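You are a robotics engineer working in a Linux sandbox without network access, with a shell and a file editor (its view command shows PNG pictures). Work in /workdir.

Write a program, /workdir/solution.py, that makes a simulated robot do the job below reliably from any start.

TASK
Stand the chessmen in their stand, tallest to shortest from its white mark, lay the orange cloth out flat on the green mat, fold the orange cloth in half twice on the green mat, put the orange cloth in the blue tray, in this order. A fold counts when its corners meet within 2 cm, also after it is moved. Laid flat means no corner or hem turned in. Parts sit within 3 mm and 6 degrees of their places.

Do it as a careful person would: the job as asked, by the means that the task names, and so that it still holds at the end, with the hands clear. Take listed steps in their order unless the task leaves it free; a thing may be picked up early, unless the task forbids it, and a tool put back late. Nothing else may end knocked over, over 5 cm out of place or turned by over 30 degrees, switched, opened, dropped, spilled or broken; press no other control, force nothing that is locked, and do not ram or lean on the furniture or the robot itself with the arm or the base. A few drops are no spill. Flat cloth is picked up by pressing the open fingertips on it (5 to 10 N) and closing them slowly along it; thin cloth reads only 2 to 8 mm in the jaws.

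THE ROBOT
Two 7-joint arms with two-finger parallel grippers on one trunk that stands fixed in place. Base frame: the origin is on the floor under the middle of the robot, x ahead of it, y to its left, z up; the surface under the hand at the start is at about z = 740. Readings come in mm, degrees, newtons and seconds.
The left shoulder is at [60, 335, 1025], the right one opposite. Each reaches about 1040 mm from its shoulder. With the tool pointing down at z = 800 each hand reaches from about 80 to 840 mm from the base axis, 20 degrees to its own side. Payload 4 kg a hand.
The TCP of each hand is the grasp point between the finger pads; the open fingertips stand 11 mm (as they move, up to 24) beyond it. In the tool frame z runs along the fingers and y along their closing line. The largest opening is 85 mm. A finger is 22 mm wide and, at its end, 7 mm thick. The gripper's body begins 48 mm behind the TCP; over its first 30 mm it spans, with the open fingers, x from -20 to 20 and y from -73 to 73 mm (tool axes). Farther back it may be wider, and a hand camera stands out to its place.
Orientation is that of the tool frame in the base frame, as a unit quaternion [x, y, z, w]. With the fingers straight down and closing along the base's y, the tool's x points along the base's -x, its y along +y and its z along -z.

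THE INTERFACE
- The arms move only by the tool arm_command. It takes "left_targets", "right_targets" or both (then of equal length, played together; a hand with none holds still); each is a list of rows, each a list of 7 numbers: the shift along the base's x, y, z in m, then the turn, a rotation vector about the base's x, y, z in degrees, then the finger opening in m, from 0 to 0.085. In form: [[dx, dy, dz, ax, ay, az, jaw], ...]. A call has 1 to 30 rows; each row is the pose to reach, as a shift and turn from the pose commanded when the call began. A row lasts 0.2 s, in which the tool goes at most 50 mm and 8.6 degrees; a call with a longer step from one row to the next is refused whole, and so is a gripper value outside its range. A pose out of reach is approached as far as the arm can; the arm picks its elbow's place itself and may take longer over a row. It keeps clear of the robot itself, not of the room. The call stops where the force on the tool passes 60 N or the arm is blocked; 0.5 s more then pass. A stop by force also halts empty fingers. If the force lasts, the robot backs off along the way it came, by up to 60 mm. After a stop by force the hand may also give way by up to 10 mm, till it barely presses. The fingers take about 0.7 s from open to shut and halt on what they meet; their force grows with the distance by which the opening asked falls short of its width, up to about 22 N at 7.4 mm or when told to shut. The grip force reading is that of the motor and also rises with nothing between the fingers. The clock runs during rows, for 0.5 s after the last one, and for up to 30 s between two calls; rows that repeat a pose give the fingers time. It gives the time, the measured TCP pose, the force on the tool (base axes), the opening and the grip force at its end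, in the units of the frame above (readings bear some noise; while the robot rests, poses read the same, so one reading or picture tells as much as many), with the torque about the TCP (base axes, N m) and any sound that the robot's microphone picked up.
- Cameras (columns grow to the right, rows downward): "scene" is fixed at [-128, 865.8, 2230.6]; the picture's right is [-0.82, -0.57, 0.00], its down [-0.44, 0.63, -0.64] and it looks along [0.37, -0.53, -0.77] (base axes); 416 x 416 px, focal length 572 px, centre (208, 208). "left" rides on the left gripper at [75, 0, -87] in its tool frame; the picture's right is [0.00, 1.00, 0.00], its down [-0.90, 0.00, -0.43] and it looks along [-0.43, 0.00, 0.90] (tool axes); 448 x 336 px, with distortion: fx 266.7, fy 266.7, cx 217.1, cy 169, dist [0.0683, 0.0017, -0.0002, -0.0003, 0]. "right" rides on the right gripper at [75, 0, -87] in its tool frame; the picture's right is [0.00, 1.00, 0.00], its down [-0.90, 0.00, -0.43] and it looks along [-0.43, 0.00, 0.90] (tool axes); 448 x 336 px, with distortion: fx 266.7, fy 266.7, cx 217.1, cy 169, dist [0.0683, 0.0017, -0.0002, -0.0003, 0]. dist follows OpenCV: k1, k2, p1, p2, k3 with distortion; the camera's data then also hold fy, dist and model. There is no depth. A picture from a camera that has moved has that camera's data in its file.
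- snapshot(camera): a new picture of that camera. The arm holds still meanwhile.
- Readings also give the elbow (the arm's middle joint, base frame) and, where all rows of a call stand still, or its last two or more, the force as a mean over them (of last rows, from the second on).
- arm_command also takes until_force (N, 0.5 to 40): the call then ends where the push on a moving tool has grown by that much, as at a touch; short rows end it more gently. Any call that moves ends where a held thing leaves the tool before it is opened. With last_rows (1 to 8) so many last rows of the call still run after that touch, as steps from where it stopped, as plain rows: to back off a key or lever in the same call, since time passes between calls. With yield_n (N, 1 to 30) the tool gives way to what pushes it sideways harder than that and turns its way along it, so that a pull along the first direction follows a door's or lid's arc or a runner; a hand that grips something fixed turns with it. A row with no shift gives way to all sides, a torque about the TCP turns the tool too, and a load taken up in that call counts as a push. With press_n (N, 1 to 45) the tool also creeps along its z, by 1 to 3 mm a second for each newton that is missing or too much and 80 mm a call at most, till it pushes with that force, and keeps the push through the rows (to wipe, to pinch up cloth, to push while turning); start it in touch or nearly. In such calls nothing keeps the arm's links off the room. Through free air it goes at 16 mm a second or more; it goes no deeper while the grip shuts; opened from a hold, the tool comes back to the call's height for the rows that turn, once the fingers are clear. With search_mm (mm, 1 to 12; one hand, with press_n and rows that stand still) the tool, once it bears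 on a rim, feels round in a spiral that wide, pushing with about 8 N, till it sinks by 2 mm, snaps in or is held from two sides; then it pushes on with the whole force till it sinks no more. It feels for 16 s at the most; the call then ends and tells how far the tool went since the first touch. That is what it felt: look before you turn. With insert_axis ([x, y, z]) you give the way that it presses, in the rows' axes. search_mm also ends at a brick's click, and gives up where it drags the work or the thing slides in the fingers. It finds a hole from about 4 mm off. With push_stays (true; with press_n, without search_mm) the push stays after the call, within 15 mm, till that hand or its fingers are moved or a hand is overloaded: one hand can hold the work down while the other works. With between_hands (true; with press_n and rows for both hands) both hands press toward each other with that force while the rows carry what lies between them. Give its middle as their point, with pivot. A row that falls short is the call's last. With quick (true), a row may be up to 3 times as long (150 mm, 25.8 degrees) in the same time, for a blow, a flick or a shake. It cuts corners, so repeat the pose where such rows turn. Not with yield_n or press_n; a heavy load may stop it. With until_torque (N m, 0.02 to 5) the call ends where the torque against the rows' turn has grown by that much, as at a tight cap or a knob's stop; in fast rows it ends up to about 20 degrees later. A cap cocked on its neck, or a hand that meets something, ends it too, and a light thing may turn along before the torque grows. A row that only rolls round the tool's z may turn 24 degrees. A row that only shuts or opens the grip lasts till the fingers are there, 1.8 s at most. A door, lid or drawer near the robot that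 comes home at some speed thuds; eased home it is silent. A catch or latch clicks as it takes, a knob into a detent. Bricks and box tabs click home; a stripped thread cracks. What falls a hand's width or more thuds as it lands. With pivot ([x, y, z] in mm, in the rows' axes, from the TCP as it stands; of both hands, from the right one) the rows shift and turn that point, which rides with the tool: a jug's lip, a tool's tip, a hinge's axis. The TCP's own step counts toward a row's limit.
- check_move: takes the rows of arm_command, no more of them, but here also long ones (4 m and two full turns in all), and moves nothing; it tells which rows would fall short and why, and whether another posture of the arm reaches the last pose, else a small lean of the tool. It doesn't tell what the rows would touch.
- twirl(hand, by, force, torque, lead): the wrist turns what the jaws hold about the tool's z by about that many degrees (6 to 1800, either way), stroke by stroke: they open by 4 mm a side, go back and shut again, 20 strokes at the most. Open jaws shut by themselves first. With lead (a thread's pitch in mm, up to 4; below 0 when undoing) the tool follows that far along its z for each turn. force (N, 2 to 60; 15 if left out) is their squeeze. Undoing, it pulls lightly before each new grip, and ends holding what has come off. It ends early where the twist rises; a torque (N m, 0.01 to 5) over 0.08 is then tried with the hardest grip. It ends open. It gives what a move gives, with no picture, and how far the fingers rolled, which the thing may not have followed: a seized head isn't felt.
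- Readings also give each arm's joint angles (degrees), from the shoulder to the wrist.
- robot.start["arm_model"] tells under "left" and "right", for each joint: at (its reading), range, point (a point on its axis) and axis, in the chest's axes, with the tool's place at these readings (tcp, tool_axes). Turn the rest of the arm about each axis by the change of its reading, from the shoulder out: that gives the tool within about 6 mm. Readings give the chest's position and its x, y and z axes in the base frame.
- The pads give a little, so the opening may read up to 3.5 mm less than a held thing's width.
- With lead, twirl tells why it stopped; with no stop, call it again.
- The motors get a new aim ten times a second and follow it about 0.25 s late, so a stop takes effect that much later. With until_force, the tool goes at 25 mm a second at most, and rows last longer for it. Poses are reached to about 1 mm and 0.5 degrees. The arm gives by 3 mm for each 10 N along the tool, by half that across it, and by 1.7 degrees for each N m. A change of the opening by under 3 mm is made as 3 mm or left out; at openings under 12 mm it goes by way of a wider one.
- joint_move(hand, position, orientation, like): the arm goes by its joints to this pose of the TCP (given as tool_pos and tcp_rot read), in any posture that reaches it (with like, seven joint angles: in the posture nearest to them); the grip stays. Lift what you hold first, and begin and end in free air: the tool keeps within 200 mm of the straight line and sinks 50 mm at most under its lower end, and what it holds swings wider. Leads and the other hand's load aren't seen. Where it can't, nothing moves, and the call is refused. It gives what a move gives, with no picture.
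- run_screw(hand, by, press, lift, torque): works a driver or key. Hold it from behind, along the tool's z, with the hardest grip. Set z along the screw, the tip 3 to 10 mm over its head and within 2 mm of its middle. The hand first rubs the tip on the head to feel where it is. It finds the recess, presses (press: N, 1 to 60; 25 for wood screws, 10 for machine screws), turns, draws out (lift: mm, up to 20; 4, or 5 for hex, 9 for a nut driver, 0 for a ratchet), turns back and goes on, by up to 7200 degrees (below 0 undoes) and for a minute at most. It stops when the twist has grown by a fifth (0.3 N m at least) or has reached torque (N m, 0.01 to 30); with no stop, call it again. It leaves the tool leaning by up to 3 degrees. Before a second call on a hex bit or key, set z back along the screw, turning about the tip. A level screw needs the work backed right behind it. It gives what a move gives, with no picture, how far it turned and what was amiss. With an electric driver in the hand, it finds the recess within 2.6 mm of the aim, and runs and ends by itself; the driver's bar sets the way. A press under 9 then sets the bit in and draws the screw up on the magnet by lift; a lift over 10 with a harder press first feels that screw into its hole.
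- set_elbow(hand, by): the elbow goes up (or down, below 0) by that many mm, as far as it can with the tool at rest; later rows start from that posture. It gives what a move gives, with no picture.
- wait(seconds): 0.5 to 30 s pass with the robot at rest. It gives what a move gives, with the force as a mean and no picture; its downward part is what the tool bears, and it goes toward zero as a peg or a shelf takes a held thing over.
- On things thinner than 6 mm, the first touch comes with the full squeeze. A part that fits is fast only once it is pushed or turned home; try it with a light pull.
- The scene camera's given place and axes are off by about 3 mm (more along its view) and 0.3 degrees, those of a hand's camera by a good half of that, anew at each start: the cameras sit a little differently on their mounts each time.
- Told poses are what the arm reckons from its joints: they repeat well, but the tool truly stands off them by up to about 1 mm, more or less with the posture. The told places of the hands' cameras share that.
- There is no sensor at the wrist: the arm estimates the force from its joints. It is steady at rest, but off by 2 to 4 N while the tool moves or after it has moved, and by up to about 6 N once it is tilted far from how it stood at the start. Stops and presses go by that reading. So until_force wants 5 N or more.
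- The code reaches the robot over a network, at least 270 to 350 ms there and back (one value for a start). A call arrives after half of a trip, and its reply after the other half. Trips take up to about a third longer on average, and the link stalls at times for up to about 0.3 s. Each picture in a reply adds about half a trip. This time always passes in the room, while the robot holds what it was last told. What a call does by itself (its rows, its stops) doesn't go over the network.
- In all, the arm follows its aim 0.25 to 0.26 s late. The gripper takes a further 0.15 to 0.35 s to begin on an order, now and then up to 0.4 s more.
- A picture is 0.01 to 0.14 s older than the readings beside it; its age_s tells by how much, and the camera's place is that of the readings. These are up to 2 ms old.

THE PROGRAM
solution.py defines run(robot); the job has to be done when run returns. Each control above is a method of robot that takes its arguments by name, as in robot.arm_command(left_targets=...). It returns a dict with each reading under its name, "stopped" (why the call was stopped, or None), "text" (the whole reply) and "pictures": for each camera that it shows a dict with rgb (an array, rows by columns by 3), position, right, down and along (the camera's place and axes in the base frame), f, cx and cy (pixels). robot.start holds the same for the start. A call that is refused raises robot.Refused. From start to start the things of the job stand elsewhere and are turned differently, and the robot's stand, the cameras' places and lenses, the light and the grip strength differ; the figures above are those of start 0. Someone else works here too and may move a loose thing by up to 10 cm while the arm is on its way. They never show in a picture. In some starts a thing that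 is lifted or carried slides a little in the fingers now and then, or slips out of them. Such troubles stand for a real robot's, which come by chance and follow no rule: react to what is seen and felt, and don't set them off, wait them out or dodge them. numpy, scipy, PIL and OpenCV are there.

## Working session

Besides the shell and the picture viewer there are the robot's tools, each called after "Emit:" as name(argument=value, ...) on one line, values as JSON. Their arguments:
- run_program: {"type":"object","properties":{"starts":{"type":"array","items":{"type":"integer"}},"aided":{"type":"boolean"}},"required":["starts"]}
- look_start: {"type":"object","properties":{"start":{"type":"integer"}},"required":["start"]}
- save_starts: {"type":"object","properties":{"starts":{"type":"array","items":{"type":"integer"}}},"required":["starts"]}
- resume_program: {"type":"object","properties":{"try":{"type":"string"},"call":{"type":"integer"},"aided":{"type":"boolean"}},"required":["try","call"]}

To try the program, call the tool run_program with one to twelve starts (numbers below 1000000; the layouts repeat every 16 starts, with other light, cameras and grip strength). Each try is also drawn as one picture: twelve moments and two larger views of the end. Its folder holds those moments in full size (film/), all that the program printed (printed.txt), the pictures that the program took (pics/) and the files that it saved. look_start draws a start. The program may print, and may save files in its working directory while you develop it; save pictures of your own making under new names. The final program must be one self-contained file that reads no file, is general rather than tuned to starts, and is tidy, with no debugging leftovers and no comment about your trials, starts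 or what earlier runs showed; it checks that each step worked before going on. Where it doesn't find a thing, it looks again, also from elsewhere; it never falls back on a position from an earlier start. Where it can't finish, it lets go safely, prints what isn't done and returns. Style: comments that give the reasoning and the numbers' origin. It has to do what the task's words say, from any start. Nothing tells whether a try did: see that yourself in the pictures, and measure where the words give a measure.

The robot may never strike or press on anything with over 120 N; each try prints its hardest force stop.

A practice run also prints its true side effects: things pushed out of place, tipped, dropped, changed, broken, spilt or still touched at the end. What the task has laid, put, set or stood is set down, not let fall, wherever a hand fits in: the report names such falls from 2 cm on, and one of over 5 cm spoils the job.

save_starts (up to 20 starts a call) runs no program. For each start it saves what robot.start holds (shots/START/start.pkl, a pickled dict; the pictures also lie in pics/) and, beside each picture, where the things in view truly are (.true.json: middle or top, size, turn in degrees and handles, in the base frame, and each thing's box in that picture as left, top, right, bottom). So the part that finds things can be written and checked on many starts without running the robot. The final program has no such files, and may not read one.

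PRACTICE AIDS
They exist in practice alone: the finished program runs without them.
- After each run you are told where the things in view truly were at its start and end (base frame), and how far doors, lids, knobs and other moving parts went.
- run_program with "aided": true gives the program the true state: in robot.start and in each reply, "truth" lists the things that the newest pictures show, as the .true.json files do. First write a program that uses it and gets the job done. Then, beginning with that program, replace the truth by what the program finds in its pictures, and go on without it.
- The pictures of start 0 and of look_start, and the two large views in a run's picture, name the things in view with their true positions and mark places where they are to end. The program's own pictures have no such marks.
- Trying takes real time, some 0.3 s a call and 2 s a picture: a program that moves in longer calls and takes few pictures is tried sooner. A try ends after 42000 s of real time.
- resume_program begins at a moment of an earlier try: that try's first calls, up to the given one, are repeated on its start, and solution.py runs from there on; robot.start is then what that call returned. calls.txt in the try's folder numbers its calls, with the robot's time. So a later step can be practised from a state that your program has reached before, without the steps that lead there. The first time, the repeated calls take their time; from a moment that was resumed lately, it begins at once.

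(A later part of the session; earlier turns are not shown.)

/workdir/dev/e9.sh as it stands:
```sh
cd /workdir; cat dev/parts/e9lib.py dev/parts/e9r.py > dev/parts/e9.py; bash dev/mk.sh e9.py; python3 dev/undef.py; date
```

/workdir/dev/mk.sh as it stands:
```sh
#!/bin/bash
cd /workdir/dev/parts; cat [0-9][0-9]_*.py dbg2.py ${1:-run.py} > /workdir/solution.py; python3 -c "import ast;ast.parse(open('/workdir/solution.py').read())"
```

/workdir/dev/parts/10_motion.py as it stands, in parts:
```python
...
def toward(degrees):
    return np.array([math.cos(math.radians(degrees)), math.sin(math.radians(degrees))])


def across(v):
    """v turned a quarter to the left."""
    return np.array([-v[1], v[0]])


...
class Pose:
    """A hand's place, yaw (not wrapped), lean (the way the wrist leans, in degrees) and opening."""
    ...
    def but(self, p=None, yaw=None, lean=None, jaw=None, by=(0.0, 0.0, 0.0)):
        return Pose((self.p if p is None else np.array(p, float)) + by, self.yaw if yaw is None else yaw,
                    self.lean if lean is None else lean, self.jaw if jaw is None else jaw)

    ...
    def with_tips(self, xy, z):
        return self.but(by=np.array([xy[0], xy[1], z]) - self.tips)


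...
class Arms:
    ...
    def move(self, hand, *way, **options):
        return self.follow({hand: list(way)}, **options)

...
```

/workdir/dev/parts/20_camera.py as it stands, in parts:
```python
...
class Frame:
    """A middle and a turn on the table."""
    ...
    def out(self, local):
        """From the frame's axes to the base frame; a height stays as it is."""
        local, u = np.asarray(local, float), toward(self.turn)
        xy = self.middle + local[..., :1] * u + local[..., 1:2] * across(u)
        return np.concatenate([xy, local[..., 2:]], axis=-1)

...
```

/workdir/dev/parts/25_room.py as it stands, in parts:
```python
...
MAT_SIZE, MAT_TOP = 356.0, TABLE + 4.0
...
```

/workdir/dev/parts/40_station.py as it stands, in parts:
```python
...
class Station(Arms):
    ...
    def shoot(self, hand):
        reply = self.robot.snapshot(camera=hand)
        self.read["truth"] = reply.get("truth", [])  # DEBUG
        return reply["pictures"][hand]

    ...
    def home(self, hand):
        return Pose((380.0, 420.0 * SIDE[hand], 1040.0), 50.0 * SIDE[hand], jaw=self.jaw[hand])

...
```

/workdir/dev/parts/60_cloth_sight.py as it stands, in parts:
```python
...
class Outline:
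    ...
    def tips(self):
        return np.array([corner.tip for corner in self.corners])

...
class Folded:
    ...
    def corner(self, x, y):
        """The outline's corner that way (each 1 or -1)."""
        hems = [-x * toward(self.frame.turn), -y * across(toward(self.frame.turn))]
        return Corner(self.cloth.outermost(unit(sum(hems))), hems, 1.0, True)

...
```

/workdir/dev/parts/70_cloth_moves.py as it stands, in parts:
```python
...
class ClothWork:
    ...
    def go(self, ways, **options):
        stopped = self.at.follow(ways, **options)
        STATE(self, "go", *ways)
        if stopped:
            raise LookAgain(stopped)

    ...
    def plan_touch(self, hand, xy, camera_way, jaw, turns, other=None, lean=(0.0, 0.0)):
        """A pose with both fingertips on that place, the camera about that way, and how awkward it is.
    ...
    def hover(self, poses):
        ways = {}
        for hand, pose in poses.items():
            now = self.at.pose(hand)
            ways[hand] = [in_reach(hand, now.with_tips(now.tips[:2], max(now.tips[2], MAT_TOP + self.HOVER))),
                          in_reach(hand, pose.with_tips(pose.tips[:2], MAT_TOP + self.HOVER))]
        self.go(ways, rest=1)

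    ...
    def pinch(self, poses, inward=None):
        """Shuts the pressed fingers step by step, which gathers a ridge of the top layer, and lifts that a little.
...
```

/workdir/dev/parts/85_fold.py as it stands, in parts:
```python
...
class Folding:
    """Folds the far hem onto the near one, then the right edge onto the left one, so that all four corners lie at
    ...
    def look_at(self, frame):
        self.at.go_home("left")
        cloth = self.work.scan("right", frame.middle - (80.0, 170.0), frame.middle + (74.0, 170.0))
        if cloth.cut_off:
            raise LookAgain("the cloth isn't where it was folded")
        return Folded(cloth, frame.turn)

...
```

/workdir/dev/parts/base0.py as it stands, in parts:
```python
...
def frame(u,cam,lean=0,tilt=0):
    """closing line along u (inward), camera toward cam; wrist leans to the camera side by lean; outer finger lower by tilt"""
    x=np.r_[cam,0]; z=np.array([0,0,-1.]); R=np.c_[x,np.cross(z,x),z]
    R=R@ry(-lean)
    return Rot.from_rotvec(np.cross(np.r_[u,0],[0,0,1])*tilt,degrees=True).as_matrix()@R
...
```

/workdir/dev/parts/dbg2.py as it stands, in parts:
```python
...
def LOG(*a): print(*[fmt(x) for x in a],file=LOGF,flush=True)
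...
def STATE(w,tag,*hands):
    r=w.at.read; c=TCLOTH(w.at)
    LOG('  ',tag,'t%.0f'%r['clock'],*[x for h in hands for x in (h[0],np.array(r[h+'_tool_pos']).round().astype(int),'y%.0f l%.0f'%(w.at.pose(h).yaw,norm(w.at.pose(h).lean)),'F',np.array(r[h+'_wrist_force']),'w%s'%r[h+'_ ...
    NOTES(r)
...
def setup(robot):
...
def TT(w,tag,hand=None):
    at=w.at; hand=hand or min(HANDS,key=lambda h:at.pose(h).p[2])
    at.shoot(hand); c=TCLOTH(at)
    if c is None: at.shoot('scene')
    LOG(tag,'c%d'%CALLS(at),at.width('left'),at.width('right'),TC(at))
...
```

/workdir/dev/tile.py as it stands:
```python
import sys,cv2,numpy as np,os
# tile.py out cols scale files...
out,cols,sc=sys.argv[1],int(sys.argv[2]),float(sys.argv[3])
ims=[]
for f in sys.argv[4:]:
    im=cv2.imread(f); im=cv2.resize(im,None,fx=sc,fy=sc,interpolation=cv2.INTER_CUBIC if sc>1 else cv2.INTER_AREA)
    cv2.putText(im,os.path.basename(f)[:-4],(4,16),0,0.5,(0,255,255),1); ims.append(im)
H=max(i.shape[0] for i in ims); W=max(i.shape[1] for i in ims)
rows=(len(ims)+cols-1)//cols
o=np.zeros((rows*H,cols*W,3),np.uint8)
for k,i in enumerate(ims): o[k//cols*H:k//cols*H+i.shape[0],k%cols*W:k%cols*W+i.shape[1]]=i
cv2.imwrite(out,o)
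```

```bash
cd /workdir; cat dev/parts/e9lib.py dev/parts/e9r.py dev/parts/dbg2.py dev/parts/run.py; cat dev/parts/40_station.py
```

```text
def lay_along(w,hands,way,drop,ends,yaws,leans):
    """ends: where the fingertips end. drop: hanging length."""
    ways={h:[in_reach(h,Pose((0,0,0),yaws[h],leans[h],0.0).with_tips(ends[h]-way*back,MAT_TOP+z)) for back,z in
             ((drop+85,drop+10),(drop+10,drop-10),(drop-40,drop-40),(45,45),(20,14),(0,7))] for h in hands}
    up={h:[in_reach(h,w.at.pose(h).with_tips(w.at.pose(h).tips[:2],MAT_TOP+drop+20))] for h in hands}
    w.carry(up,step=25.0,rest=1); TT(w,'UP')
    w.carry({h:ways[h][:1] for h in hands},step=20.0,rest=3)
    w.carry({h:ways[h][1:] for h in hands},step=20.0,rest=1)
    w.at.shift({h:[(0,0,0,30.0)]*3+[(*way*-5,z,30.0) for z in (10,30,60,90)] for h in hands}); TT(w,'LET GO')
def fold1(w,flat,off=0.0):
    at=w.at; t=flat.tips
    way=unit(t[0]+t[3]-t[1]-t[2]); side=across(way)
    holds={'left':(t[0]+t[1])/2-side*22-way*off/2,'right':(t[2]+t[3])/2+side*22-way*off/2}
    poses={h:w.plan_touch(h,holds[h],side*SIDE[h],50.0,{0:0.0},at.home(OTHER[h]))[0] for h in HANDS}
    w.hover(poses); w.pinch(poses)
    span=norm(holds['left']-holds['right'])
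    ends={h:at.mat.out((15.0,SIDE[h]*span/2-7)) for h in HANDS}
    lay_along(w,HANDS,toward(0),130.0,ends,{h:90.0*round(poses[h].yaw/90) for h in HANDS},{h:(0,0) for h in HANDS})
    return Frame(at.mat.out((-40.0,-7.0)),0.0)
def scoop(w,poses,inward,tilt,jaw0,gain=0.5,force=10.0):
    """outer finger on the mat"""
    at=w.at
    w.press(poses,force)
    jaws=[*np.arange(jaw0-3.0,11.0,-3.0),*[0.0]*6]
    s=math.sin(math.radians(tilt))
    def rise(j): return tip_length(j)-tip_length(jaw0)+s*(jaw0-j)/2
    at.shift({h:[(*inward*(jaw0-j)*gain,rise(j),j) for j in jaws] for h in poses})
    STATE(w,'pinch',*poses)
    at.shift({h:[(*inward*0.3*z,z,0.0) for z in (2.0,2.0,2.0,3.0,3.0,8.0,16.0,28.0)] for h in poses})
    STATE(w,'lifted',*poses)
def fold2(w,half,gather=39.0,tilt=3.2,jaw0=46.0,unfolds=37.0):
    at=w.at; u=toward(half.frame.turn); way=across(u)
    stack=half.corner(-1,1).tip
    holds={'left':half.corner(-1,-1).tip+u*14,'right':half.corner(1,-1).tip-u*14}
    goals={'left':stack+u*14,'right':half.corner(1,1).tip-u*14}
    poses={}
    for h,cam,lean in zip(HANDS,(-u,u),(0.0,10.0)):
        poses[h],cost=w.plan_touch(h,holds[h]+way*(gather-jaw0/2),cam,jaw0,{0:0.0},poses.get('left') or at.home('right'),cam*lean-way*tilt)
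        LOG(h,holds[h],cost,poses[h].lean)
    at.go_home(*HANDS)
    w.go({h:[in_reach(h,p.but(by=(0.0,150.0*SIDE[h],170.0)))] for h,p in poses.items()})
    w.hover(poses); scoop(w,poses,way,tilt,jaw0); TT(w,'PINCHED2','left'); at.shoot('right')
    ways={}
    for h,pose in poses.items():
        start,end=at.pose(h).tips[:2],goals[h]-way*unfolds
        top=norm(goals[h]-holds[h])/2-gather
        ways[h]=[in_reach(h,pose.but(jaw=0.0,lean=(pose.lean[0],8.0*SIDE[h])).with_tips(start+(end-start)*part,MAT_TOP+5+z)) for part,z in ((0.3,top),(0.6,top),(0.93,25.0),(1.0,6.0))]
    w.carry(ways,step=25.0,rest=1); TT(w,'OVER2')
    w.let_go(way); TT(w,'LET GO2')
    w.go({h:[in_reach(h,at.pose(h).but(by=(0.0,120.0*SIDE[h],80.0)))] for h in HANDS})
    return Frame(half.frame.out((0,74)),half.frame.turn)
def fold2m(w,f,half,push=18.0,lean=25.0,edge_in=4.0,crease_in=6.0,jaw=50.0):
    at=w.at; u=toward(half.frame.turn); v=across(u)
    def holds(half):
        c=lambda x,y:half.corner(x,y).tip
        rel=half.frame.within(half.cloth.points); mid=rel[(abs(rel[:,1])<36)&(abs(rel[:,1])>22)]
        y=[half.frame.within((c(x,1)+c(x,-1))/2)[1] for x in (-1,1)]
        return half.frame.out((np.percentile(mid[:,0],0.3),y[0])),half.frame.out((np.percentile(mid[:,0],99.7),y[1]))
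    hem,crease=holds(half)
    at.go_home('right')
    pose,cost=w.plan_touch('left',hem+u*16,-u,jaw,{0:0.0})
    w.hover({'left':pose}); w.press({'left':pose},4.0)
    at.shift({'left':[(*u*push*min(k/4,1),0,jaw) for k in range(1,7)]},press_n=4.0); TT(w,'SLID','left')
    w.rise('left'); TT(w,'RISEN','left')
    close=ClothMap([at.look('left')],hem-(50,100),hem+(70,100)); MAP(w,close,'close')
    rel=half.frame.within(close.points)-half.frame.within(hem); mid=rel[(abs(rel[:,1])<36)&(abs(rel[:,1])>22)]
    moved=np.percentile(mid[:,0],0.3); LOG('lower moved',moved); hem=hem+u*moved
    poses={}
    for h,xy,cam,l in zip(HANDS,(hem+u*(edge_in+11*math.cos(math.radians(lean))),crease-u*crease_in),(-u,u),(lean,0.0)):
        poses[h],cost=w.plan_touch(h,xy,cam,jaw,{0:0.0},poses.get('left') or at.home('right'),cam*l)
        LOG(h,xy,cost,poses[h].lean)
    w.hover({'left':poses['left']})
    w.go({'right':[in_reach('right',poses['right'].but(by=(0.0,-150.0,170.0)))]})
    w.hover(poses); w.pinch(poses); TT(w,'PINCHED2','left'); at.shoot('right')
    ends={h:poses[h].tips[:2]-v*(half.frame.within(poses[h].tips[:2])[1]+40) for h in HANDS}
    lay_along(w,HANDS,-v,130.0,ends,{h:poses[h].yaw for h in HANDS},{h:poses[h].lean for h in HANDS})
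    w.go({h:[in_reach(h,at.pose(h).but(by=(0.0,120.0*SIDE[h],80.0)))] for h in HANDS})
    return Frame(half.frame.middle,half.frame.turn)
def staged(w,hand,pose,stops,force):
    at=w.at
    w.hover({hand:pose}); w.press({hand:pose},force); at.shoot(hand)
    now=pose.jaw
    for stop in stops:
        jaws=[*np.arange(now-4.0,max(stop,12)-1,-4.0),*[stop]*(3 if stop==0 else 1)]
        at.shift({hand:[(0,0,0,j) for j in jaws]},press_n=force); now=stop
        STATE(w,'pinch',hand); at.shoot(hand)
    at.shift({hand:[(0,0,0,0.0)]*8}); STATE(w,'pinch',hand); at.shoot(hand)
    for z in (3,20):
        at.shift({hand:[(0,0,z,0.0)]*3}); STATE(w,'lifted',hand); TT(w,'L',hand)
    at.shift({hand:[(0,0,-21,0.0)]*2}); at.shift({hand:[(0,0,0,pose.jaw)]*5},press_n=5.0); w.rise(hand)
def run(robot):
    at,w=setup(robot); f=Folding(w)
    half=f.look_at(Frame(at.mat.out((-40.0,-7.0)),0.0))
    u=toward(half.frame.turn); v=across(u)
    hem=(half.corner(-1,1).tip+half.corner(-1,-1).tip)/2
    for y,jaw,stops,force in ((0,50,(38,26,14,0),7.0),(0,78,(54,34,14,0),7.0)):
        pose,cost=w.plan_touch('right',hem+u*13+v*y,-u,jaw,{0:0.0})
        staged(w,'right',pose,stops,force)

import re,pickle
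np.set_printoptions(precision=1,suppress=True,linewidth=250)
LOGF=open('log.txt','w')
def fmt(v):
    if isinstance(v,(float,np.floating)): return '%.2f'%v
    if isinstance(v,(list,tuple)): return '['+' '.join(fmt(x) for x in v)+']'
    return re.sub(r'\s+',' ',str(v)).replace('[ ','[')
def LOG(*a): print(*[fmt(x) for x in a],file=LOGF,flush=True)
def NOTES(r):
    for l in r['text'].split('\n'):
        if not l.startswith(('left_','right_','chest','clock','taken')) and 'joints allow' not in l and 'as much as was asked' not in l: LOG('    >',l[:200])
def TRUE(a,tag,name,*v):
    r=a.read; h='left'
    t=[(np.array(x['centre']),x['tilt'] if 'brass' in x['name'] else x['yaw']) for x in r.get('truth',[]) if ('brass' in x['name'] and name in x['name']) or 'stand' in x['name']]
    LOG(tag,name,'t%.0f'%r['clock'],np.array(r[h+'_tool_pos']),'w%s'%r[h+'_width'],*v,'|',t)
    NOTES(r)
def TCLOTH(a):
    t=[x for x in a.read.get('truth',[]) if 'cloth' in x['name']]
    return t[0] if t else None
def STATE(w,tag,*hands):
    r=w.at.read; c=TCLOTH(w.at)
    LOG('  ',tag,'t%.0f'%r['clock'],*[x for h in hands for x in (h[0],np.array(r[h+'_tool_pos']).round().astype(int),'y%.0f l%.0f'%(w.at.pose(h).yaw,norm(w.at.pose(h).lean)),'F',np.array(r[h+'_wrist_force']),'w%s'%r[h+'_width'])])
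    NOTES(r)
NMAP=[0]
def MAP(w,m,tag,pictures=None):
    c=TCLOTH(w.at); cs=m.corners(); NMAP[0]+=1
    a=np.ascontiguousarray(m.rgb.copy())
    px=lambda p:tuple(int(round(v)) for v in (np.array(p[:2])-m.grid.low)[::-1])
    for k in cs:
        if k.score>0.3:
            for h in k.hems: cv2.line(a,px(k.tip),px(k.tip+h*22),(0,255,0) if k.free else (0,255,255),1)
            cv2.putText(a,'%.2f'%k.score,px(k.tip+[-4,4]),0,0.45,(255,255,255),1)
    T=np.array(c['own_corners']) if c else None
    for t in (T if c else []): cv2.circle(a,px(t),4,(255,0,255),1)
    cv2.putText(a,'%d %s t%.0f o%.2f'%(NMAP[0],tag,w.at.read['clock'],m.openness),(3,a.shape[0]-6),0,0.5,(255,255,0),1)
    cv2.imwrite('map_%03d_%s.jpg'%(NMAP[0],tag),np.clip(a,0,255).astype(np.uint8)[...,::-1],[1,90])
    if pictures: pickle.dump(dict(pics=[dict(p.__dict__,rgb=np.float16(p.rgb),soft=None,brass=None,free=np.uint8(p.free)) for p in pictures],low=m.grid.low,shape=m.cloth.shape,truth=c,mat=w.at.mat.middle),open('map_%03d_%s.pkl'%(NMAP[0],tag),'wb'))
    LOG('MAP',NMAP[0],tag,'t%.0f'%w.at.read['clock'],'open',m.openness,[(k.tip.round().astype(int),k.score,'F' if k.free else '', ('e%.0f'%np.linalg.norm(T[:,:2]-k.tip,axis=1).min()) if c else '') for k in cs[:5]],'|',c and (T.round().astype(int),c['top_z'],c['lies_open']))
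def TC(a,ref=None):
    c=TCLOTH(a)
    if not c: return None
    T=np.array(c['own_corners']); D=np.linalg.norm(T[:,None,:2]-T[None,:,:2],axis=-1)
    return (T.round().astype(int),"top",c["top_z"],"max",D.max(),"pairs",np.sort(D,1)[:,1].max())+(((T-T[np.argmin(T[:,2])]).round().astype(int),) if D.max()<60 else ())
def setup(robot):
    at=Station(robot); at.gains={h:np.array([1.15,1.2,1.25]) for h in HANDS}
    at.shoot('scene'); T=at.read['truth']
    get=lambda n,k:[t for t in T if n in t['name'] and k in t]
    mat=get('green mat','top')[0]['top'][:2]
    at.mat=Frame(mat,0.0); at.leaflet=Frame((mat[0]+178,mat[1]+300),0.0)
    pts=[leaflet_points(at.leaflet)]
    for t in get('stand','centre'):
        pts.append(Frame(t['centre'][:2],t['yaw']).out(np.moveaxis(np.mgrid[-130:131:10,-26:27:13,760:761],0,-1).reshape(-1,3)))
    for t in get('brass','centre'):
        pts.append(np.array([[t['centre'][0]+a,t['centre'][1]+b,z] for a in(-10,10) for b in(-10,10) for z in np.arange(760,2*t['centre'][2]-752,10)]))
    w=ClothWork(at,np.concatenate([p for p in pts if len(p)]))
    tr=get('tray','centre'); w.tray=Frame(tr[0]['centre'][:2],wrap(tr[0]['yaw'],90.0)) if tr else Frame((mat[0]-60,mat[1]-340),0.0)
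    LOG('setup',mat,w.tray.middle,w.tray.turn,len(w.fixed))
    at.go_home('left')
    at.move('right',in_reach('right',Pose((mat[0]-80,mat[1]-120,1040),0,jaw=at.jaw['right'])))
    at.gains={h:white_balance([at.shoot('right')]) for h in HANDS}
    return at,w
def TT(w,tag,hand=None):
    at=w.at; hand=hand or min(HANDS,key=lambda h:at.pose(h).p[2])
    at.shoot(hand); c=TCLOTH(at)
    if c is None: at.shoot('scene')
    LOG(tag,'c%d'%CALLS(at),at.width('left'),at.width('right'),TC(at))
def CALLS(at): return round(at.read['clock'])
def run(robot):
    at=Station(robot)
    at.get_bearings()
    chess=Chess(at)
    try: chess.run(); print('chess',at.read['clock'])
    except GiveUp as e: print(e)
    w=ClothWork(at,chess.obstacles())
    class Stop(Exception): pass
    old=w.scan
    def scan(*a):
        m=old(*a)
        if at.read['clock']>LIMIT: raise Stop
        return m
    w.scan=scan
    f=Folding(w)
    try:
        for _ in range(4):
            flat=Spreading(w).run(); print('flat',at.read['clock']); LOG('FLAT')
            try:
                f.pack(f.twice(f.once(flat))); print('DONE',at.read['clock']); break
            except LookAgain as why:
                print(why,at.read['clock']); LOG('FOLD FAILED',why); w.put_down()
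                if ONCE: break
    except Stop: print('time')
    at.go_home(*HANDS)
LIMIT,ONCE=1000,True


# ---- The robot at its table

class LookAgain(Exception):
    """Things aren't as they were last seen."""


class Station(Arms):
    """The arms with their cameras, and what stays put around them: the mat and the leaflet."""
    POSTURE = [-30.0, 28.0, -55.0, 95.0, 25.0, 72.0, 115.0]        # elbow outward and up; both arms read alike
    VIEWS = {"left": ((370, 300, 15), (580, 300, 15), (520, 150, 90), (520, 380, 90)),         # x, y, yaw
             "right": ((620, -300, -10), (560, -40, 0), (370, -60, 0), (370, -280, -10))}

    def __init__(self, robot):
        super().__init__(robot)
        self.gains, self.mat, self.leaflet = {}, None, None

    def shoot(self, hand):
        reply = self.robot.snapshot(camera=hand)
        self.read["truth"] = reply.get("truth", [])  # DEBUG
        return reply["pictures"][hand]

    def look(self, hand):
        return Picture(self.shoot(hand), self.width(hand), self.gains[hand])

    def survey(self, hand, turn=0, views=None):
        """Wide views from over the hand's side of the table; each further turn takes them from other places."""
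        shift = toward(100.0 * turn) * min(turn, 2) * 25.0
        shots = []
        for x, y, yaw in views or self.VIEWS[hand]:
            xy = np.array([x, y]) + shift
            pose = Pose((*xy, 1060.0), np.clip(yaw, *yaw_range(hand, xy)), jaw=self.jaw[hand])
            self.move(hand, in_reach(hand, pose))
            shots.append(self.shoot(hand))
        if hand not in self.gains:
            self.gains[hand] = white_balance(shots)
        return [Picture(shot, self.width(hand), self.gains[hand]) for shot in shots]

    def get_bearings(self):
        self.go_home(*HANDS)
        for turn in range(3):
            pictures = self.survey("right", turn)
            self.go_home("right")
            pictures += self.survey("left", turn)
            self.mat, self.leaflet = find_flat(pictures, green, MAT_TOP, MAT_SIZE), find_leaflet(pictures)
            LOG("mat", self.mat and (self.mat.middle, self.mat.turn), "leaflet", self.leaflet and (self.leaflet.middle, self.leaflet.turn))
            if self.mat is not None:
                return
        raise GiveUp("the green mat isn't in view")

    def past_mat(self, xy):
        """How far beyond the mat's edge that is; below 0 on the mat."""
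        return np.abs(self.mat.within(xy)).max(axis=-1) - MAT_SIZE / 2

    def ground(self, xy):
        return np.where(self.past_mat(xy) < 0, MAT_TOP, TABLE)

    def on_leaflet(self, xy):
        """Whether a place lies behind the leaflet's foot, where its printed chessmen would seem to be."""
        if self.leaflet is None:
            return False
        ahead, along = self.leaflet.within(xy)
        return ahead > -6.0 and abs(along) < LEAFLET_WIDTH / 2 + ahead

    def home(self, hand):
        return Pose((380.0, 420.0 * SIDE[hand], 1040.0), 50.0 * SIDE[hand], jaw=self.jaw[hand])

    def go_home(self, *hands):
        """Up and out of the way, in the posture that the yaw ranges count on."""
        for hand in hands:
            now, home = self.pose(hand), self.home(hand)
            if norm(now.p - home.p) < 5.0 and abs(now.yaw - home.yaw) < 5.0:
                continue
            if now.p[2] < 950:
                self.move(hand, in_reach(hand, now.but(p=(*now.p[:2], 960.0))))
            try:
                self.note(self.robot.joint_move(hand=hand, position=list(home.p), like=self.POSTURE,
                                                orientation=list(Rotation.from_matrix(home.axes).as_quat())))
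            except self.robot.Refused as error:
                LOG("joint_move refused", error)
                self.move(hand, home)
```

```bash
cd /workdir; cat dev/parts/80_spread.py; cat dev/lg.sh dev/last.sh dev/fl.sh dev/fo.sh
```

```text
# ---- Step 2: laying the cloth out

class Spreading:
    """Opens the cloth in three lays, each of which bares what the next one holds. Drawn by a corner, it lies as a
    kite. Hung from that corner and a point beside the kite's tail, it lies doubled askew, so that a whole hem sticks
    out. Hung from that hem, it is a plain curtain."""
    INSET = 32.0                            # from a corner's tip to where both fingers just stand on the cloth
    ASKEW = {turn: abs(turn) / 15.0 for turn in (0, 15, -15, 30, -30, 45, -45)}     # from square across a corner
    EITHER_WAY = {**ASKEW, **{turn + 180: cost + 0.5 for turn, cost in ASKEW.items()}}

    def __init__(self, work):
        self.work, self.at = work, work.at

    def plan_corner(self, corner):
        return self.work.plan_touch("right", corner.inside(self.INSET), corner.inward, self.work.PINCH_JAW,
                                    self.EITHER_WAY)

    def choose_corner(self, cloth):
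        """The surest corner in reach, else a point of the rim that sticks out."""
        holds, points = cloth.corners()[:6], cloth.points
        for angle in range(0, 360, 30):
            reach = (points - points.mean(axis=0)) @ toward(angle)
            tip = points[reach > reach.max() - 3.0].mean(axis=0)
            inward = heading(points[np.linalg.norm(points - tip, axis=1) < 70.0].mean(axis=0) - tip)
            holds.append(Corner(tip, [toward(inward - 45.0), toward(inward + 45.0)], 0.15 + reach.max() / 1000, False))
        return max(holds, key=lambda hold: hold.score - self.plan_corner(hold)[1] / 15.0)

    def part_layers(self, corner):
        """A pinch takes all the corners that lie on each other. So the top one is first drawn off the others."""
        shift = -corner.inward * 55.0
        if not self.work.is_free(corner.tip + shift):
            return corner
        self.work.slide("right", corner.inside(28.0), shift)
        return Corner(corner.tip + shift, corner.hems, corner.score, True)

    def take(self, corner):
        """Pinches a corner with the right hand, where a close look finds it."""
        work = self.work
        for _ in range(2):
            pose, cost = self.plan_corner(corner)
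            if cost > 12.0:
                raise LookAgain("there is no room at the corner")
            work.hover({"right": pose})
            close = ClothMap([self.at.look("right")], corner.tip - 90.0, corner.tip + 90.0)
            MAP(work, close, "close")
            if not close.read(close.cloth, corner.inside(self.INSET) + [(0, 0), (6, 6), (-6, -6)]).any():
                raise LookAgain("the cloth isn't where it was")
            alike = [other for other in close.corners() if other.score > SURE
                     and norm(other.tip - corner.tip) < 35.0 and other.inward @ corner.inward > 0.7]
            alike.sort(key=lambda other: norm(other.tip - corner.tip))
            moved, corner = (norm(alike[0].tip - corner.tip), alike[0]) if alike else (0.0, corner)
            if moved < 15.0:
                break
        pose, _ = self.plan_corner(corner)
        work.hover({"right": pose})
        work.pinch({"right": pose})
        return corner

    def kite(self, corner):
        """Lifts the cloth by that corner and draws it along the mat's diagonal. Gives the outline of the kite,
        which the right hand still holds."""
        work, mat = self.work, self.at.mat
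        corner = self.take(corner)
        now = self.at.pose("right")
        yaw = -225.0 if toward(now.yaw) @ corner.inward > 0 else -45.0       # either way the cloth trails straight
        start, end = mat.out([(-130.0, 130.0), (165.0, -165.0)])
        # 400 mm is the cloth's diagonal, less what the fingers hold.
        rise = [work.carrying("right", now.tips[:2], height, now.yaw) for height in (100.0, 200.0, 300.0, 400.0)]
        work.carry({"right": rise + [work.carrying("right", start, 400.0, yaw)]}, rest=3)
        work.carry({"right": [work.carrying("right", start + (end - start) * part, 360.0 - 325.0 * part, yaw)
                              for part in (0.0, 0.33, 0.66, 1.0)]}, step=30.0)
        LOG("kite")
        return Outline(work.scan("left", mat.middle - (175.0, 205.0), mat.middle + (130.0, 205.0)))

    def open_up(self, cloth, layered):
        """The first two lays. A short kite wasn't held by a corner, but its tail is one: it gets a second go."""
        self.at.go_home("left")
        corner = self.choose_corner(cloth)
        kite = self.kite(self.part_layers(corner) if layered else corner)
        held = self.at.pose("right").tips[:2]
        if kite.corners and np.linalg.norm(kite.points - held, axis=1).max() < 290.0:
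            self.at.go_home("left")
            self.work.let_go(np.zeros(2))
            kite = self.kite(max(kite.corners, key=lambda corner: norm(corner.tip - held)))
        self.double(kite)

    def double(self, kite):
        """Takes the kite's hem up to 135 mm from its tail too, and lays it so that the bared hem faces the robot."""
        work, mat, held = self.work, self.at.mat, self.at.pose("right").tips[:2]
        tail, plans = np.argmax(np.linalg.norm(kite.points - held, axis=1)), []
        # A hold on the near side leaves the smaller part on top, where it shows.
        for side, cost in ((1, 0.0), (-1, 1.5)):
            shown = kite.hem[(tail + side * np.arange(135)) % len(kite.hem)].sum()
            place = kite.points[(tail + side * max(shown, 100)) % len(kite.hem)]
            way = unit(held - place)
            pose, awkward = work.plan_touch("left", kite.foothold(place + way * self.INSET, 22.0), way, work.PINCH_JAW,
                                            self.ASKEW)
            plans.append((cost + awkward + (135 - shown) / 20.0, pose))
        cost, pose = min(plans, key=lambda plan: plan[0])
        LOG("double", [plan[0] for plan in plans])
        if cost > 20.0:
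            raise LookAgain("there is no room beside the right hand")
        work.hover({"left": pose})
        work.pinch({"left": pose})
        # Turned by 25 degrees, the doubled cloth keeps off the tray and the stand. It hangs about 220 mm deep.
        lane, curtain = Frame(mat.out((55.0, -25.0)), mat.turn + 25.0), Curtain(work, 8.0)
        curtain.hang(lane.out((-190.0, 0.0)), lane.turn + 90.0, 320.0)
        curtain.carry([(lane.out((x, 0.0)), height, lane.turn + 90.0) for x, height in
                       ((-240.0, 270.0), (-235.0, 245.0), (-165.0, 180.0), (-80.0, 100.0), (-20.0, 30.0), (0.0, 8.0))],
                      step=30.0, rest=1)
        work.let_go(toward(lane.turn), 30.0)

    def plan_hem(self, outline):
        """The best hem for both hands, or None: their poses and lean, the way to lay it (1 is away from the robot),
        and which of them are at a corner. Under 150 mm apart, the hands' cameras would meet."""
        work, best = self.work, (170.0, None)
        for first, last, merit in outline.stretches(150.0):
            for way, ends in ((1.0, (first, last)), (-1.0, (last, first))):
                line = outline.points[ends[0]] - outline.points[ends[1]]
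                lean, turn = max(215.0 - norm(line), 0.0) / 3.5, abs(wrap(heading(line) - 90.0))
                if turn > 100.0:
                    continue
                poses, worth = {}, merit - turn / 6.0 + 8.0 * way
                for hand, end in zip(HANDS, ends):
                    place, inward = outline.points[end], outline.inward[end]
                    poses[hand], cost = work.plan_hem_hold(hand, place, inward, -SIDE[hand] * line, lean,
                                                           poses.get("left") or self.at.home("right"))
                    worth -= 8.0 * cost
                LOG("   hem", outline.points[list(ends)], merit, worth)
                if worth > best[0]:
                    best = (worth, (poses, lean, way, outline.to_corner[list(ends)] < outline.HOLD + 10.0))
        return best[1]

    def lay(self, poses, lean, way, at_corner):
        """Lays the cloth with its other face up: then the pinched hem ends on top and springs open, not underneath."""
        work, mat = self.work, self.at.mat
        work.hover(poses)
        work.pinch(poses)
        curtain, full = Curtain(work, lean), CLOTH_SIDE - 2 * Outline.HOLD
        # A little to the near right of the mat's middle, the folds have more room beside the leaflet and the stand.
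        lane = Frame(mat.out((-7.0, -7.0)), mat.turn + 90.0 - 90.0 * way)
        aside = (full - curtain.span) / 2 * (int(at_corner[0]) - int(at_corner[1]))
        curtain.hang(lane.out((-180.0, aside * way)), mat.turn + 90.0, min(curtain.span + 60.0, full + 3.0))
        LOG("lay", way > 0, curtain.span, at_corner)
        # 250 to 270 mm hang below the fingers. The lower hem brushes the mat first, which turns it back, not under.
        curtain.carry([(lane.out((x, aside * way)), height, mat.turn + 90.0) for x, height in
                       ((-180.0, 280.0), (-100.0, 215.0), (-6.0, 135.0), (78.0, 35.0), (100.0, 6.0))], step=30.0, rest=1)
        work.let_go(toward(lane.turn))

    def is_flat(self, outline, slack=0.0):
        """Every side has its full length and shows its stripe all along, and the mat shows all around."""
        return (len(outline.corners) == 4 and (~outline.hem).sum() <= 3 * slack and outline.cloth.openness > 0.955 - slack / 400
                and outline.sides.min() > CLOTH_SIDE - 7.0 - slack and self.at.past_mat(outline.points).max() < -8.0)

    def smooth(self, outline):
        """Corners that were pinched stay curled up: presses them down, drawing them outward a little."""
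        for hand, corners in zip(HANDS, (outline.corners[:2], outline.corners[2:])):
            self.at.go_home(OTHER[hand])
            for corner in corners:
                self.work.slide(hand, corner.inside(24.0), -corner.inward * 5.0)

    def run(self):
        """Gives the flat cloth's outline."""
        cloth, smoothed, poor_lays = None, False, 0
        for turn in range(20):
            try:
                cloth = cloth or self.work.find_cloth(turn)
                outline = Outline(cloth)
                LOG("OUTLINE", cloth.openness, outline.corners and outline.sides, (~outline.hem).sum())
                if smoothed and self.is_flat(outline):
                    return outline
                # Hem lays that leave the cloth half shut have held two layers.
                poor_lays *= cloth.openness < 0.6
                smoothed = not smoothed and self.is_flat(outline, 10.0)
                hem = not smoothed and poor_lays < 2 and self.plan_hem(outline)
                if smoothed:
                    self.smooth(outline)
                elif hem:
                    poor_lays += 1
                    self.lay(*hem)
                else:
                    layered, poor_lays = poor_lays >= 2, 0
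                    self.open_up(cloth, layered)
                cloth = self.work.scan_mat()
            except LookAgain as why:
                LOG("LOOK AGAIN", why)
                self.work.put_down()
                cloth = None
        raise GiveUp("the cloth doesn't lie flat on the mat")
#!/bin/bash
# lg.sh [run glob] [pattern]: the newest run's log without the plain moves
d=${1:-$(ls -d /workdir/runs/* | tail -1)}
grep -v "^  go t" $d/log.txt | grep -E "${2:-.}" | cut -c1-${W:-250}
#!/bin/bash
# the newest run's log and its right-hand pictures from the n-th on
cd /workdir; d=$(ls -d runs/* | tail -1)
W=${W:-230} dev/lg.sh "" "${2:-^[A-Za-z]|swept}" | grep -v "^LAYERS"
python3 dev/tile.py dev/v.png ${C:-5} ${S:-0.62} $(ls $d/pics/*.png | tail -n +${1:-1}) $(ls $d/map_*.jpg | tail -1)
#!/bin/bash
# fold log and maps of a run
cd /workdir; d=${1:-$(ls -d runs/* | tail -1)}
W=${W:-260} dev/lg.sh $d "^[A-Za-z]" | sed -n "${FROM:-1},\$p" | grep -v "^slide" | sed -E 's/^(MAP [0-9]+ scan t[0-9]+).*\|/\1/' | cut -c1-170
python3 dev/tile.py dev/v.png ${C:-4} ${S:-0.8} $(ls $d/map_*.jpg | tail -${N:-12})
#!/bin/bash
# the fold part of runs' logs, short
cd /workdir
for d in "$@"; do echo "== $d"; sed -n '/^FLAT/,$p' runs/$d/log.txt | grep -E "${P:-^[A-Za-z]}" | grep -v "^slide\|^FLAT" | sed -E 's/^MAP ([0-9]+) scan (t[0-9]+).*\|/M\1/; s/ top [0-9.]+ max.*//; s/\]\] [0-9.]+ [0-9.]+\]$//; s/\] \[/|/g; s/[][]+/ /g; s/ +/ /g' | cut -c1-130; done
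```

```bash
cd /workdir; for r in 064 065 066; do for d in runs/${r}*; do echo == $d; W=170 dev/lg.sh $d "lifted|PINCHED|^UP|LET" | head -8; done; done; ls runs | tail -12; cat dev/crop.py dev/tile.py
```

```text
== runs/064_start58
  lifted t588 r [514 -200 770] y0 l4 F [1.4 1. 2.2] w3.1
  lifted t590 r [513 -199 778] y0 l4 F [-0.2 -0.4 1.2] w3.1
  lifted t617 l [513 22 771] y0 l6 F [-0.8 -0.5 -1.3] w1.9
  lifted t619 l [513 22 780] y0 l6 F [-0.2 -1. -2.5] w1.9
== runs/065_start58
  lifted t594 l [511 -190 791] y0 l4 F [-0.3 0.1 -1.3] w1.9 r [634 -190 794] y-180 l10 F [-0.8 -0.6 2.3] w0.8
PINCHED2 c594 1.90 0.80 [[[505 -221 753] [497 60 745] [479 46 745] [509 -191 792]] top 792.00 max 281.11 pairs 30.27]
== runs/066_start58
  lifted t613 l [511 -89 795] y0 l25 F [0.2 0.1 -0.8] w2.4 r [639 -89 794] y-180 l0 F [-1. 0.5 0.2] w1.9
PINCHED2 c613 2.40 1.90 [[[517 -234 748] [498 45 745] [485 16 745] [512 -215 756]] top 787.00 max 279.65 pairs 31.78]
UP c617 2.40 1.90 [[[593 -165 749] [576 -16 745] [497 -77 769] [511 -113 767]] top 912.00 max 149.97 pairs 99.81]
LET GO c628 30.00 30.40 [[[607 -8 745] [636 38 745] [492 -8 745] [506 -4 745]] top 789.00 max 151.17 pairs 54.38]
059_start57
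059_start58
059_start61
059_start62
060_start58
061_start58
062_start58
063_start58
064_start58
065_start58
066_start58
067_start58
import sys,cv2,numpy as np,os,glob
# crop.py cols scale first : centre crops of the newest run's hand pictures
d=sorted(glob.glob('/workdir/runs/*'),key=os.path.getmtime)[-1]
cols,sc,first=int(sys.argv[1]),float(sys.argv[2]),int(sys.argv[3])
x0,x1,y0,y1=map(int,sys.argv[4:8]) if len(sys.argv)>7 else (127,307,110,260)
ims=[]
for f in sorted(glob.glob(d+'/pics/*.png'))[first:]:
    im=cv2.imread(f)[y0:y1,x0:x1]; im=np.uint8(255*(im/255.)**0.65); im=cv2.resize(im,None,fx=sc,fy=sc,interpolation=cv2.INTER_CUBIC)
    cv2.putText(im,os.path.basename(f)[:-4],(4,16),0,0.5,(0,255,255),1); ims.append(im)
H,W=ims[0].shape[:2]; o=np.zeros(((len(ims)+cols-1)//cols*H,cols*W,3),np.uint8)
for k,i in enumerate(ims): o[k//cols*H:k//cols*H+H,k%cols*W:k%cols*W+W]=i
cv2.imwrite('/workdir/dev/v.png',o)
import sys,cv2,numpy as np,os
# tile.py out cols scale files...
out,cols,sc=sys.argv[1],int(sys.argv[2]),float(sys.argv[3])
ims=[]
for f in sys.argv[4:]:
    im=cv2.imread(f); im=cv2.resize(im,None,fx=sc,fy=sc,interpolation=cv2.INTER_CUBIC if sc>1 else cv2.INTER_AREA)
    cv2.putText(im,os.path.basename(f)[:-4],(4,16),0,0.5,(0,255,255),1); ims.append(im)
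H=max(i.shape[0] for i in ims); W=max(i.shape[1] for i in ims)
rows=(len(ims)+cols-1)//cols
o=np.zeros((rows*H,cols*W,3),np.uint8)
for k,i in enumerate(ims): o[k//cols*H:k//cols*H+i.shape[0],k%cols*W:k%cols*W+i.shape[1]]=i
cv2.imwrite(out,o)
```

View /workdir/dev/v.png

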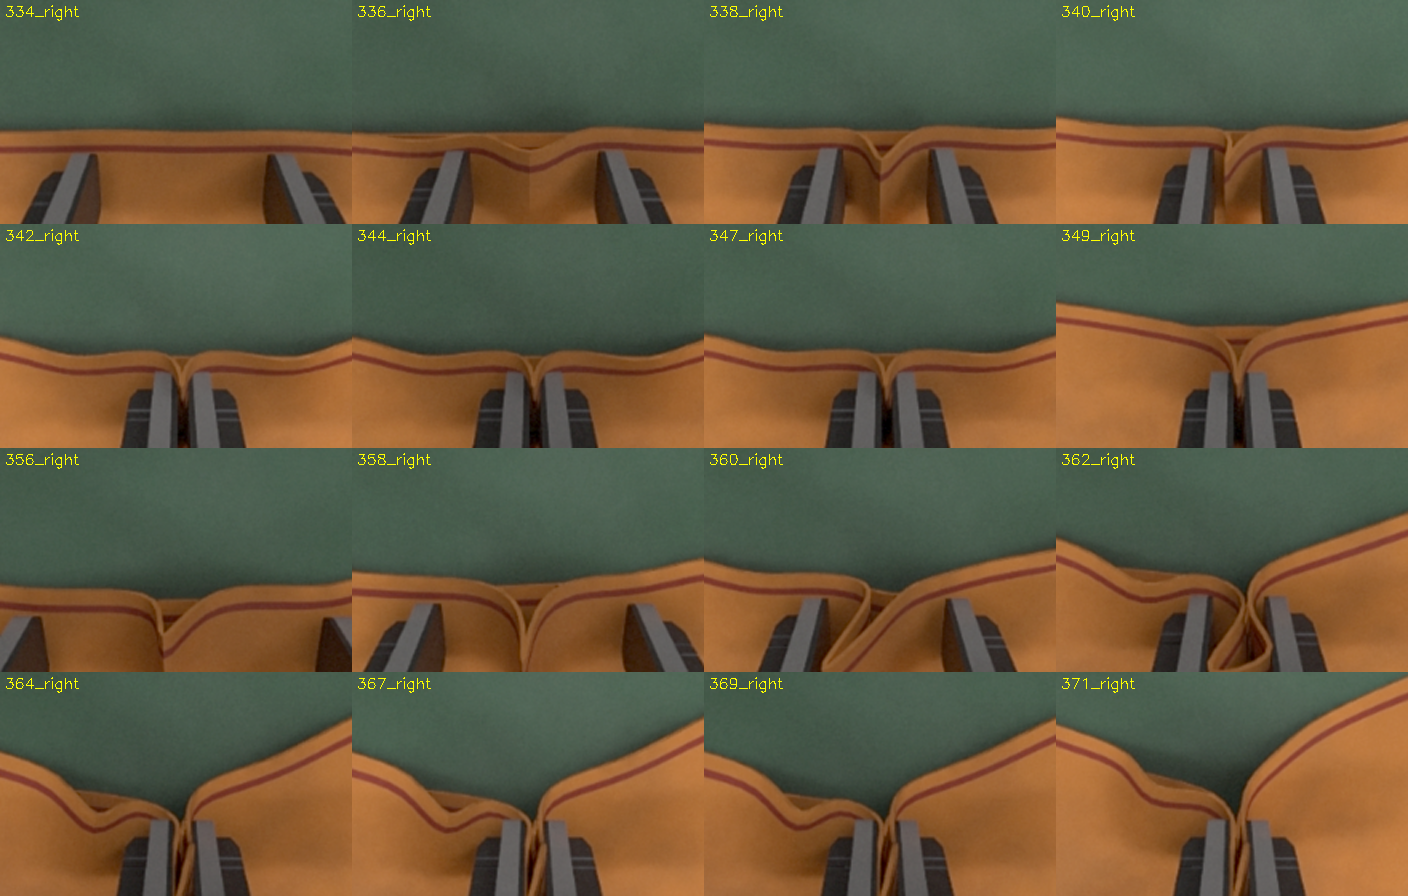

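```bash
cd /workdir; cat > dev/parts/e9r.py <<'EOF'
def run(robot):
    at,w=setup(robot); f=Folding(w)
    half=f.look_at(Frame(at.mat.out((-40.0,-7.0)),0.0))
    u=toward(half.frame.turn); v=across(u)
    c=lambda x,y:half.corner(x,y).tip
    hem,crease=(c(-1,1)+c(-1,-1))/2,(c(1,1)+c(1,-1))/2
    LOG('hem',hem,'crease',crease)
    R,cost=w.plan_touch('right',crease-u*8,u,50.0,{0:0.0},at.home('left'))
    w.hover({'right':R})
    view=Pose((0,0,0),0.0,(-42,0),85.0).with_tips(hem-u*45,MAT_TOP+35)
    w.go({'left':[view.but(by=(0,120,160)),view]},rest=1)
    w.pinch({'right':R}); TT(w,'P','left')
    for z,lean in ((50,0),(75,0),(75,15)):
        w.go({'right':[R.but(jaw=0.0,lean=u*lean).with_tips(R.tips[:2],MAT_TOP+z)]},step=15.0,rest=2); TT(w,'Z%d'%z,'left')
    L=Pose((0,0,0),0.0,-u*20,70.0).with_tips(hem+u*28,MAT_TOP+4)
    w.go({'left':[L.but(by=(-25,0,55))]},rest=1); at.shoot('left')
    w.go({'left':[L]},step=15.0,rest=1); at.shoot('left')
    for jaw in (50,30,14,0):
        at.move('left',L.but(jaw=jaw).with_tips(L.tips[:2],MAT_TOP+4),rest=4); STATE(w,'close','left'); at.shoot('left')
    w.go({'left':[L.but(jaw=0.0).with_tips(L.tips[:2],MAT_TOP+45)]},step=15.0,rest=3); TT(w,'L up','left')
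EOF
bash dev/e9.sh
```

```text
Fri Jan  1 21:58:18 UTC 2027
```

Emit:
resume_program(try="063_start58", call=276, aided=true)

```text
start 58: the program ran to its end; ended at 616 s after 34 calls; force stops 0; side effects: polishing cloth is still touched; picture: runs/068_start58/film.png
truly, at the start (base frame, mm): walnut display stand middle [637.0, 287.0, 750.0], turned -81.0 degrees; brass king middle [475.0, 137.0, 780.0], turned -68.0 degrees; brass queen middle [476.0, 380.0, 775.0], turned 122.0 degrees; brass bishop middle [550.0, 230.0, 770.0], turned -24.0 degrees; brass rook middle [550.0, 143.0, 765.0], turned 138.0 degrees; brass pawn middle [481.0, 196.0, 761.0], turned 138.0 degrees; brass pawn middle [460.0, 331.0, 761.0], turned -12.0 degrees; orange cloth middle [835.0, -335.0, 758.0], its own corners [[755.0, -291.0, 749.0], [752.0, -386.0, 751.0], [935.0, -331.0, 741.0], [875.0, -206.0, 741.0]], 35% lying open; green mat top [612.0, -80.0, 744.0], turned 90.0 degrees; blue tray top [556.0, -390.0, 744.0], turned 85.0 degrees; blue tray middle [556.0, -390.0, 752.0], turned -95.0 degrees
truly, at the end (base frame, mm): walnut display stand middle [637.0, 288.0, 750.0], turned -82.0 degrees; brass king middle [622.0, 392.0, 792.0], turned -52.0 degrees; brass queen middle [628.0, 350.0, 787.0], turned 142.0 degrees; brass bishop middle [634.0, 309.0, 782.0], turned -4.0 degrees; brass rook middle [640.0, 267.0, 777.0], turned 157.0 degrees; brass pawn middle [646.0, 226.0, 773.0], turned 155.0 degrees; brass pawn middle [652.0, 184.0, 773.0], turned 4.0 degrees; orange cloth middle [588.0, -82.0, 774.0], its own corners [[530.0, -191.0, 748.0], [523.0, 38.0, 745.0], [515.0, 10.0, 749.0], [530.0, -170.0, 751.0]], 34% lying open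; green mat top [612.0, -80.0, 744.0], turned 90.0 degrees; blue tray top [556.0, -390.0, 744.0], turned 85.0 degrees; blue tray middle [556.0, -390.0, 752.0], turned -95.0 degrees; chessmen leaflet middle [886.0, 220.0, 873.0], turned -90.0 degrees
```

```bash
cd /workdir; ls runs/068_start58/pics | head -30 | tr '\n' ' '; C=4 S=0.8 dev/last.sh 4 "^[A-Za-z]|close|lifted"
```

```text
324_right.json 324_right.png 325_scene.json 325_scene.png 327_right.json 327_right.png 328_right.json 328_right.png 330_right.json 330_right.png 338_left.json 338_left.png 340_left.json 340_left.png 343_left.json 343_left.png 345_left.json 345_left.png 347_left.json 347_left.png 349_left.json 349_left.png 351_left.json 351_left.png 353_left.json 353_left.png 355_left.json 355_left.png 357_left.json 357_left.png setup [612.00 -80.00] [556. -390.] -5.00 901
MAP 1 scan t569 open 0.51 [[[498 -239] 0.99 F e4] [[497 60] 0.99 F e1]] | [[[501 -237 747] [497 60 745] [497 61 747] [498 -235 756]] 758.00 0.53]
hem [498.2 -89.5] crease [644.7 -88.1]
  lifted t590 r [637 -87 794] y-180 l0 F [0. -0.6 1. ] w1.9
P c590 85.20 1.90 [[[518 -234 747] [507 59 745] [509 50 747] [519 -224 757]] top 780.00 max 293.21 pairs 10.05]
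Z50 c593 85.20 1.90 [[[530 -232 747] [510 57 745] [512 43 747] [530 -222 757]] top 804.00 max 289.69 pairs 14.14]
Z75 c595 85.20 1.90 [[[547 -228 746] [520 52 745] [520 35 747] [547 -217 756]] top 829.00 max 281.30 pairs 17.00]
Z75 c597 85.20 1.90 [[[549 -228 747] [525 49 745] [522 28 747] [548 -217 755]] top 837.00 max 278.04 pairs 21.21]
  close t605 l [519 -89 771] y-0 l20 F [-0.1 0.3 -0.9] w50.4
  close t607 l [518 -90 774] y0 l20 F [0.3 -0.2 0.7] w30.4
  close t610 l [518 -89 774] y-0 l20 F [0.5 -0.1 -0.4] w13.7
  close t612 l [518 -90 775] y-0 l20 F [-1. -1.5 3.1] w4.0
L up c615 3.10 1.90 [[[530 -191 748] [523 38 745] [515 10 749] [530 -170 751]] top 840.00 max 229.11 pairs 29.12]
```

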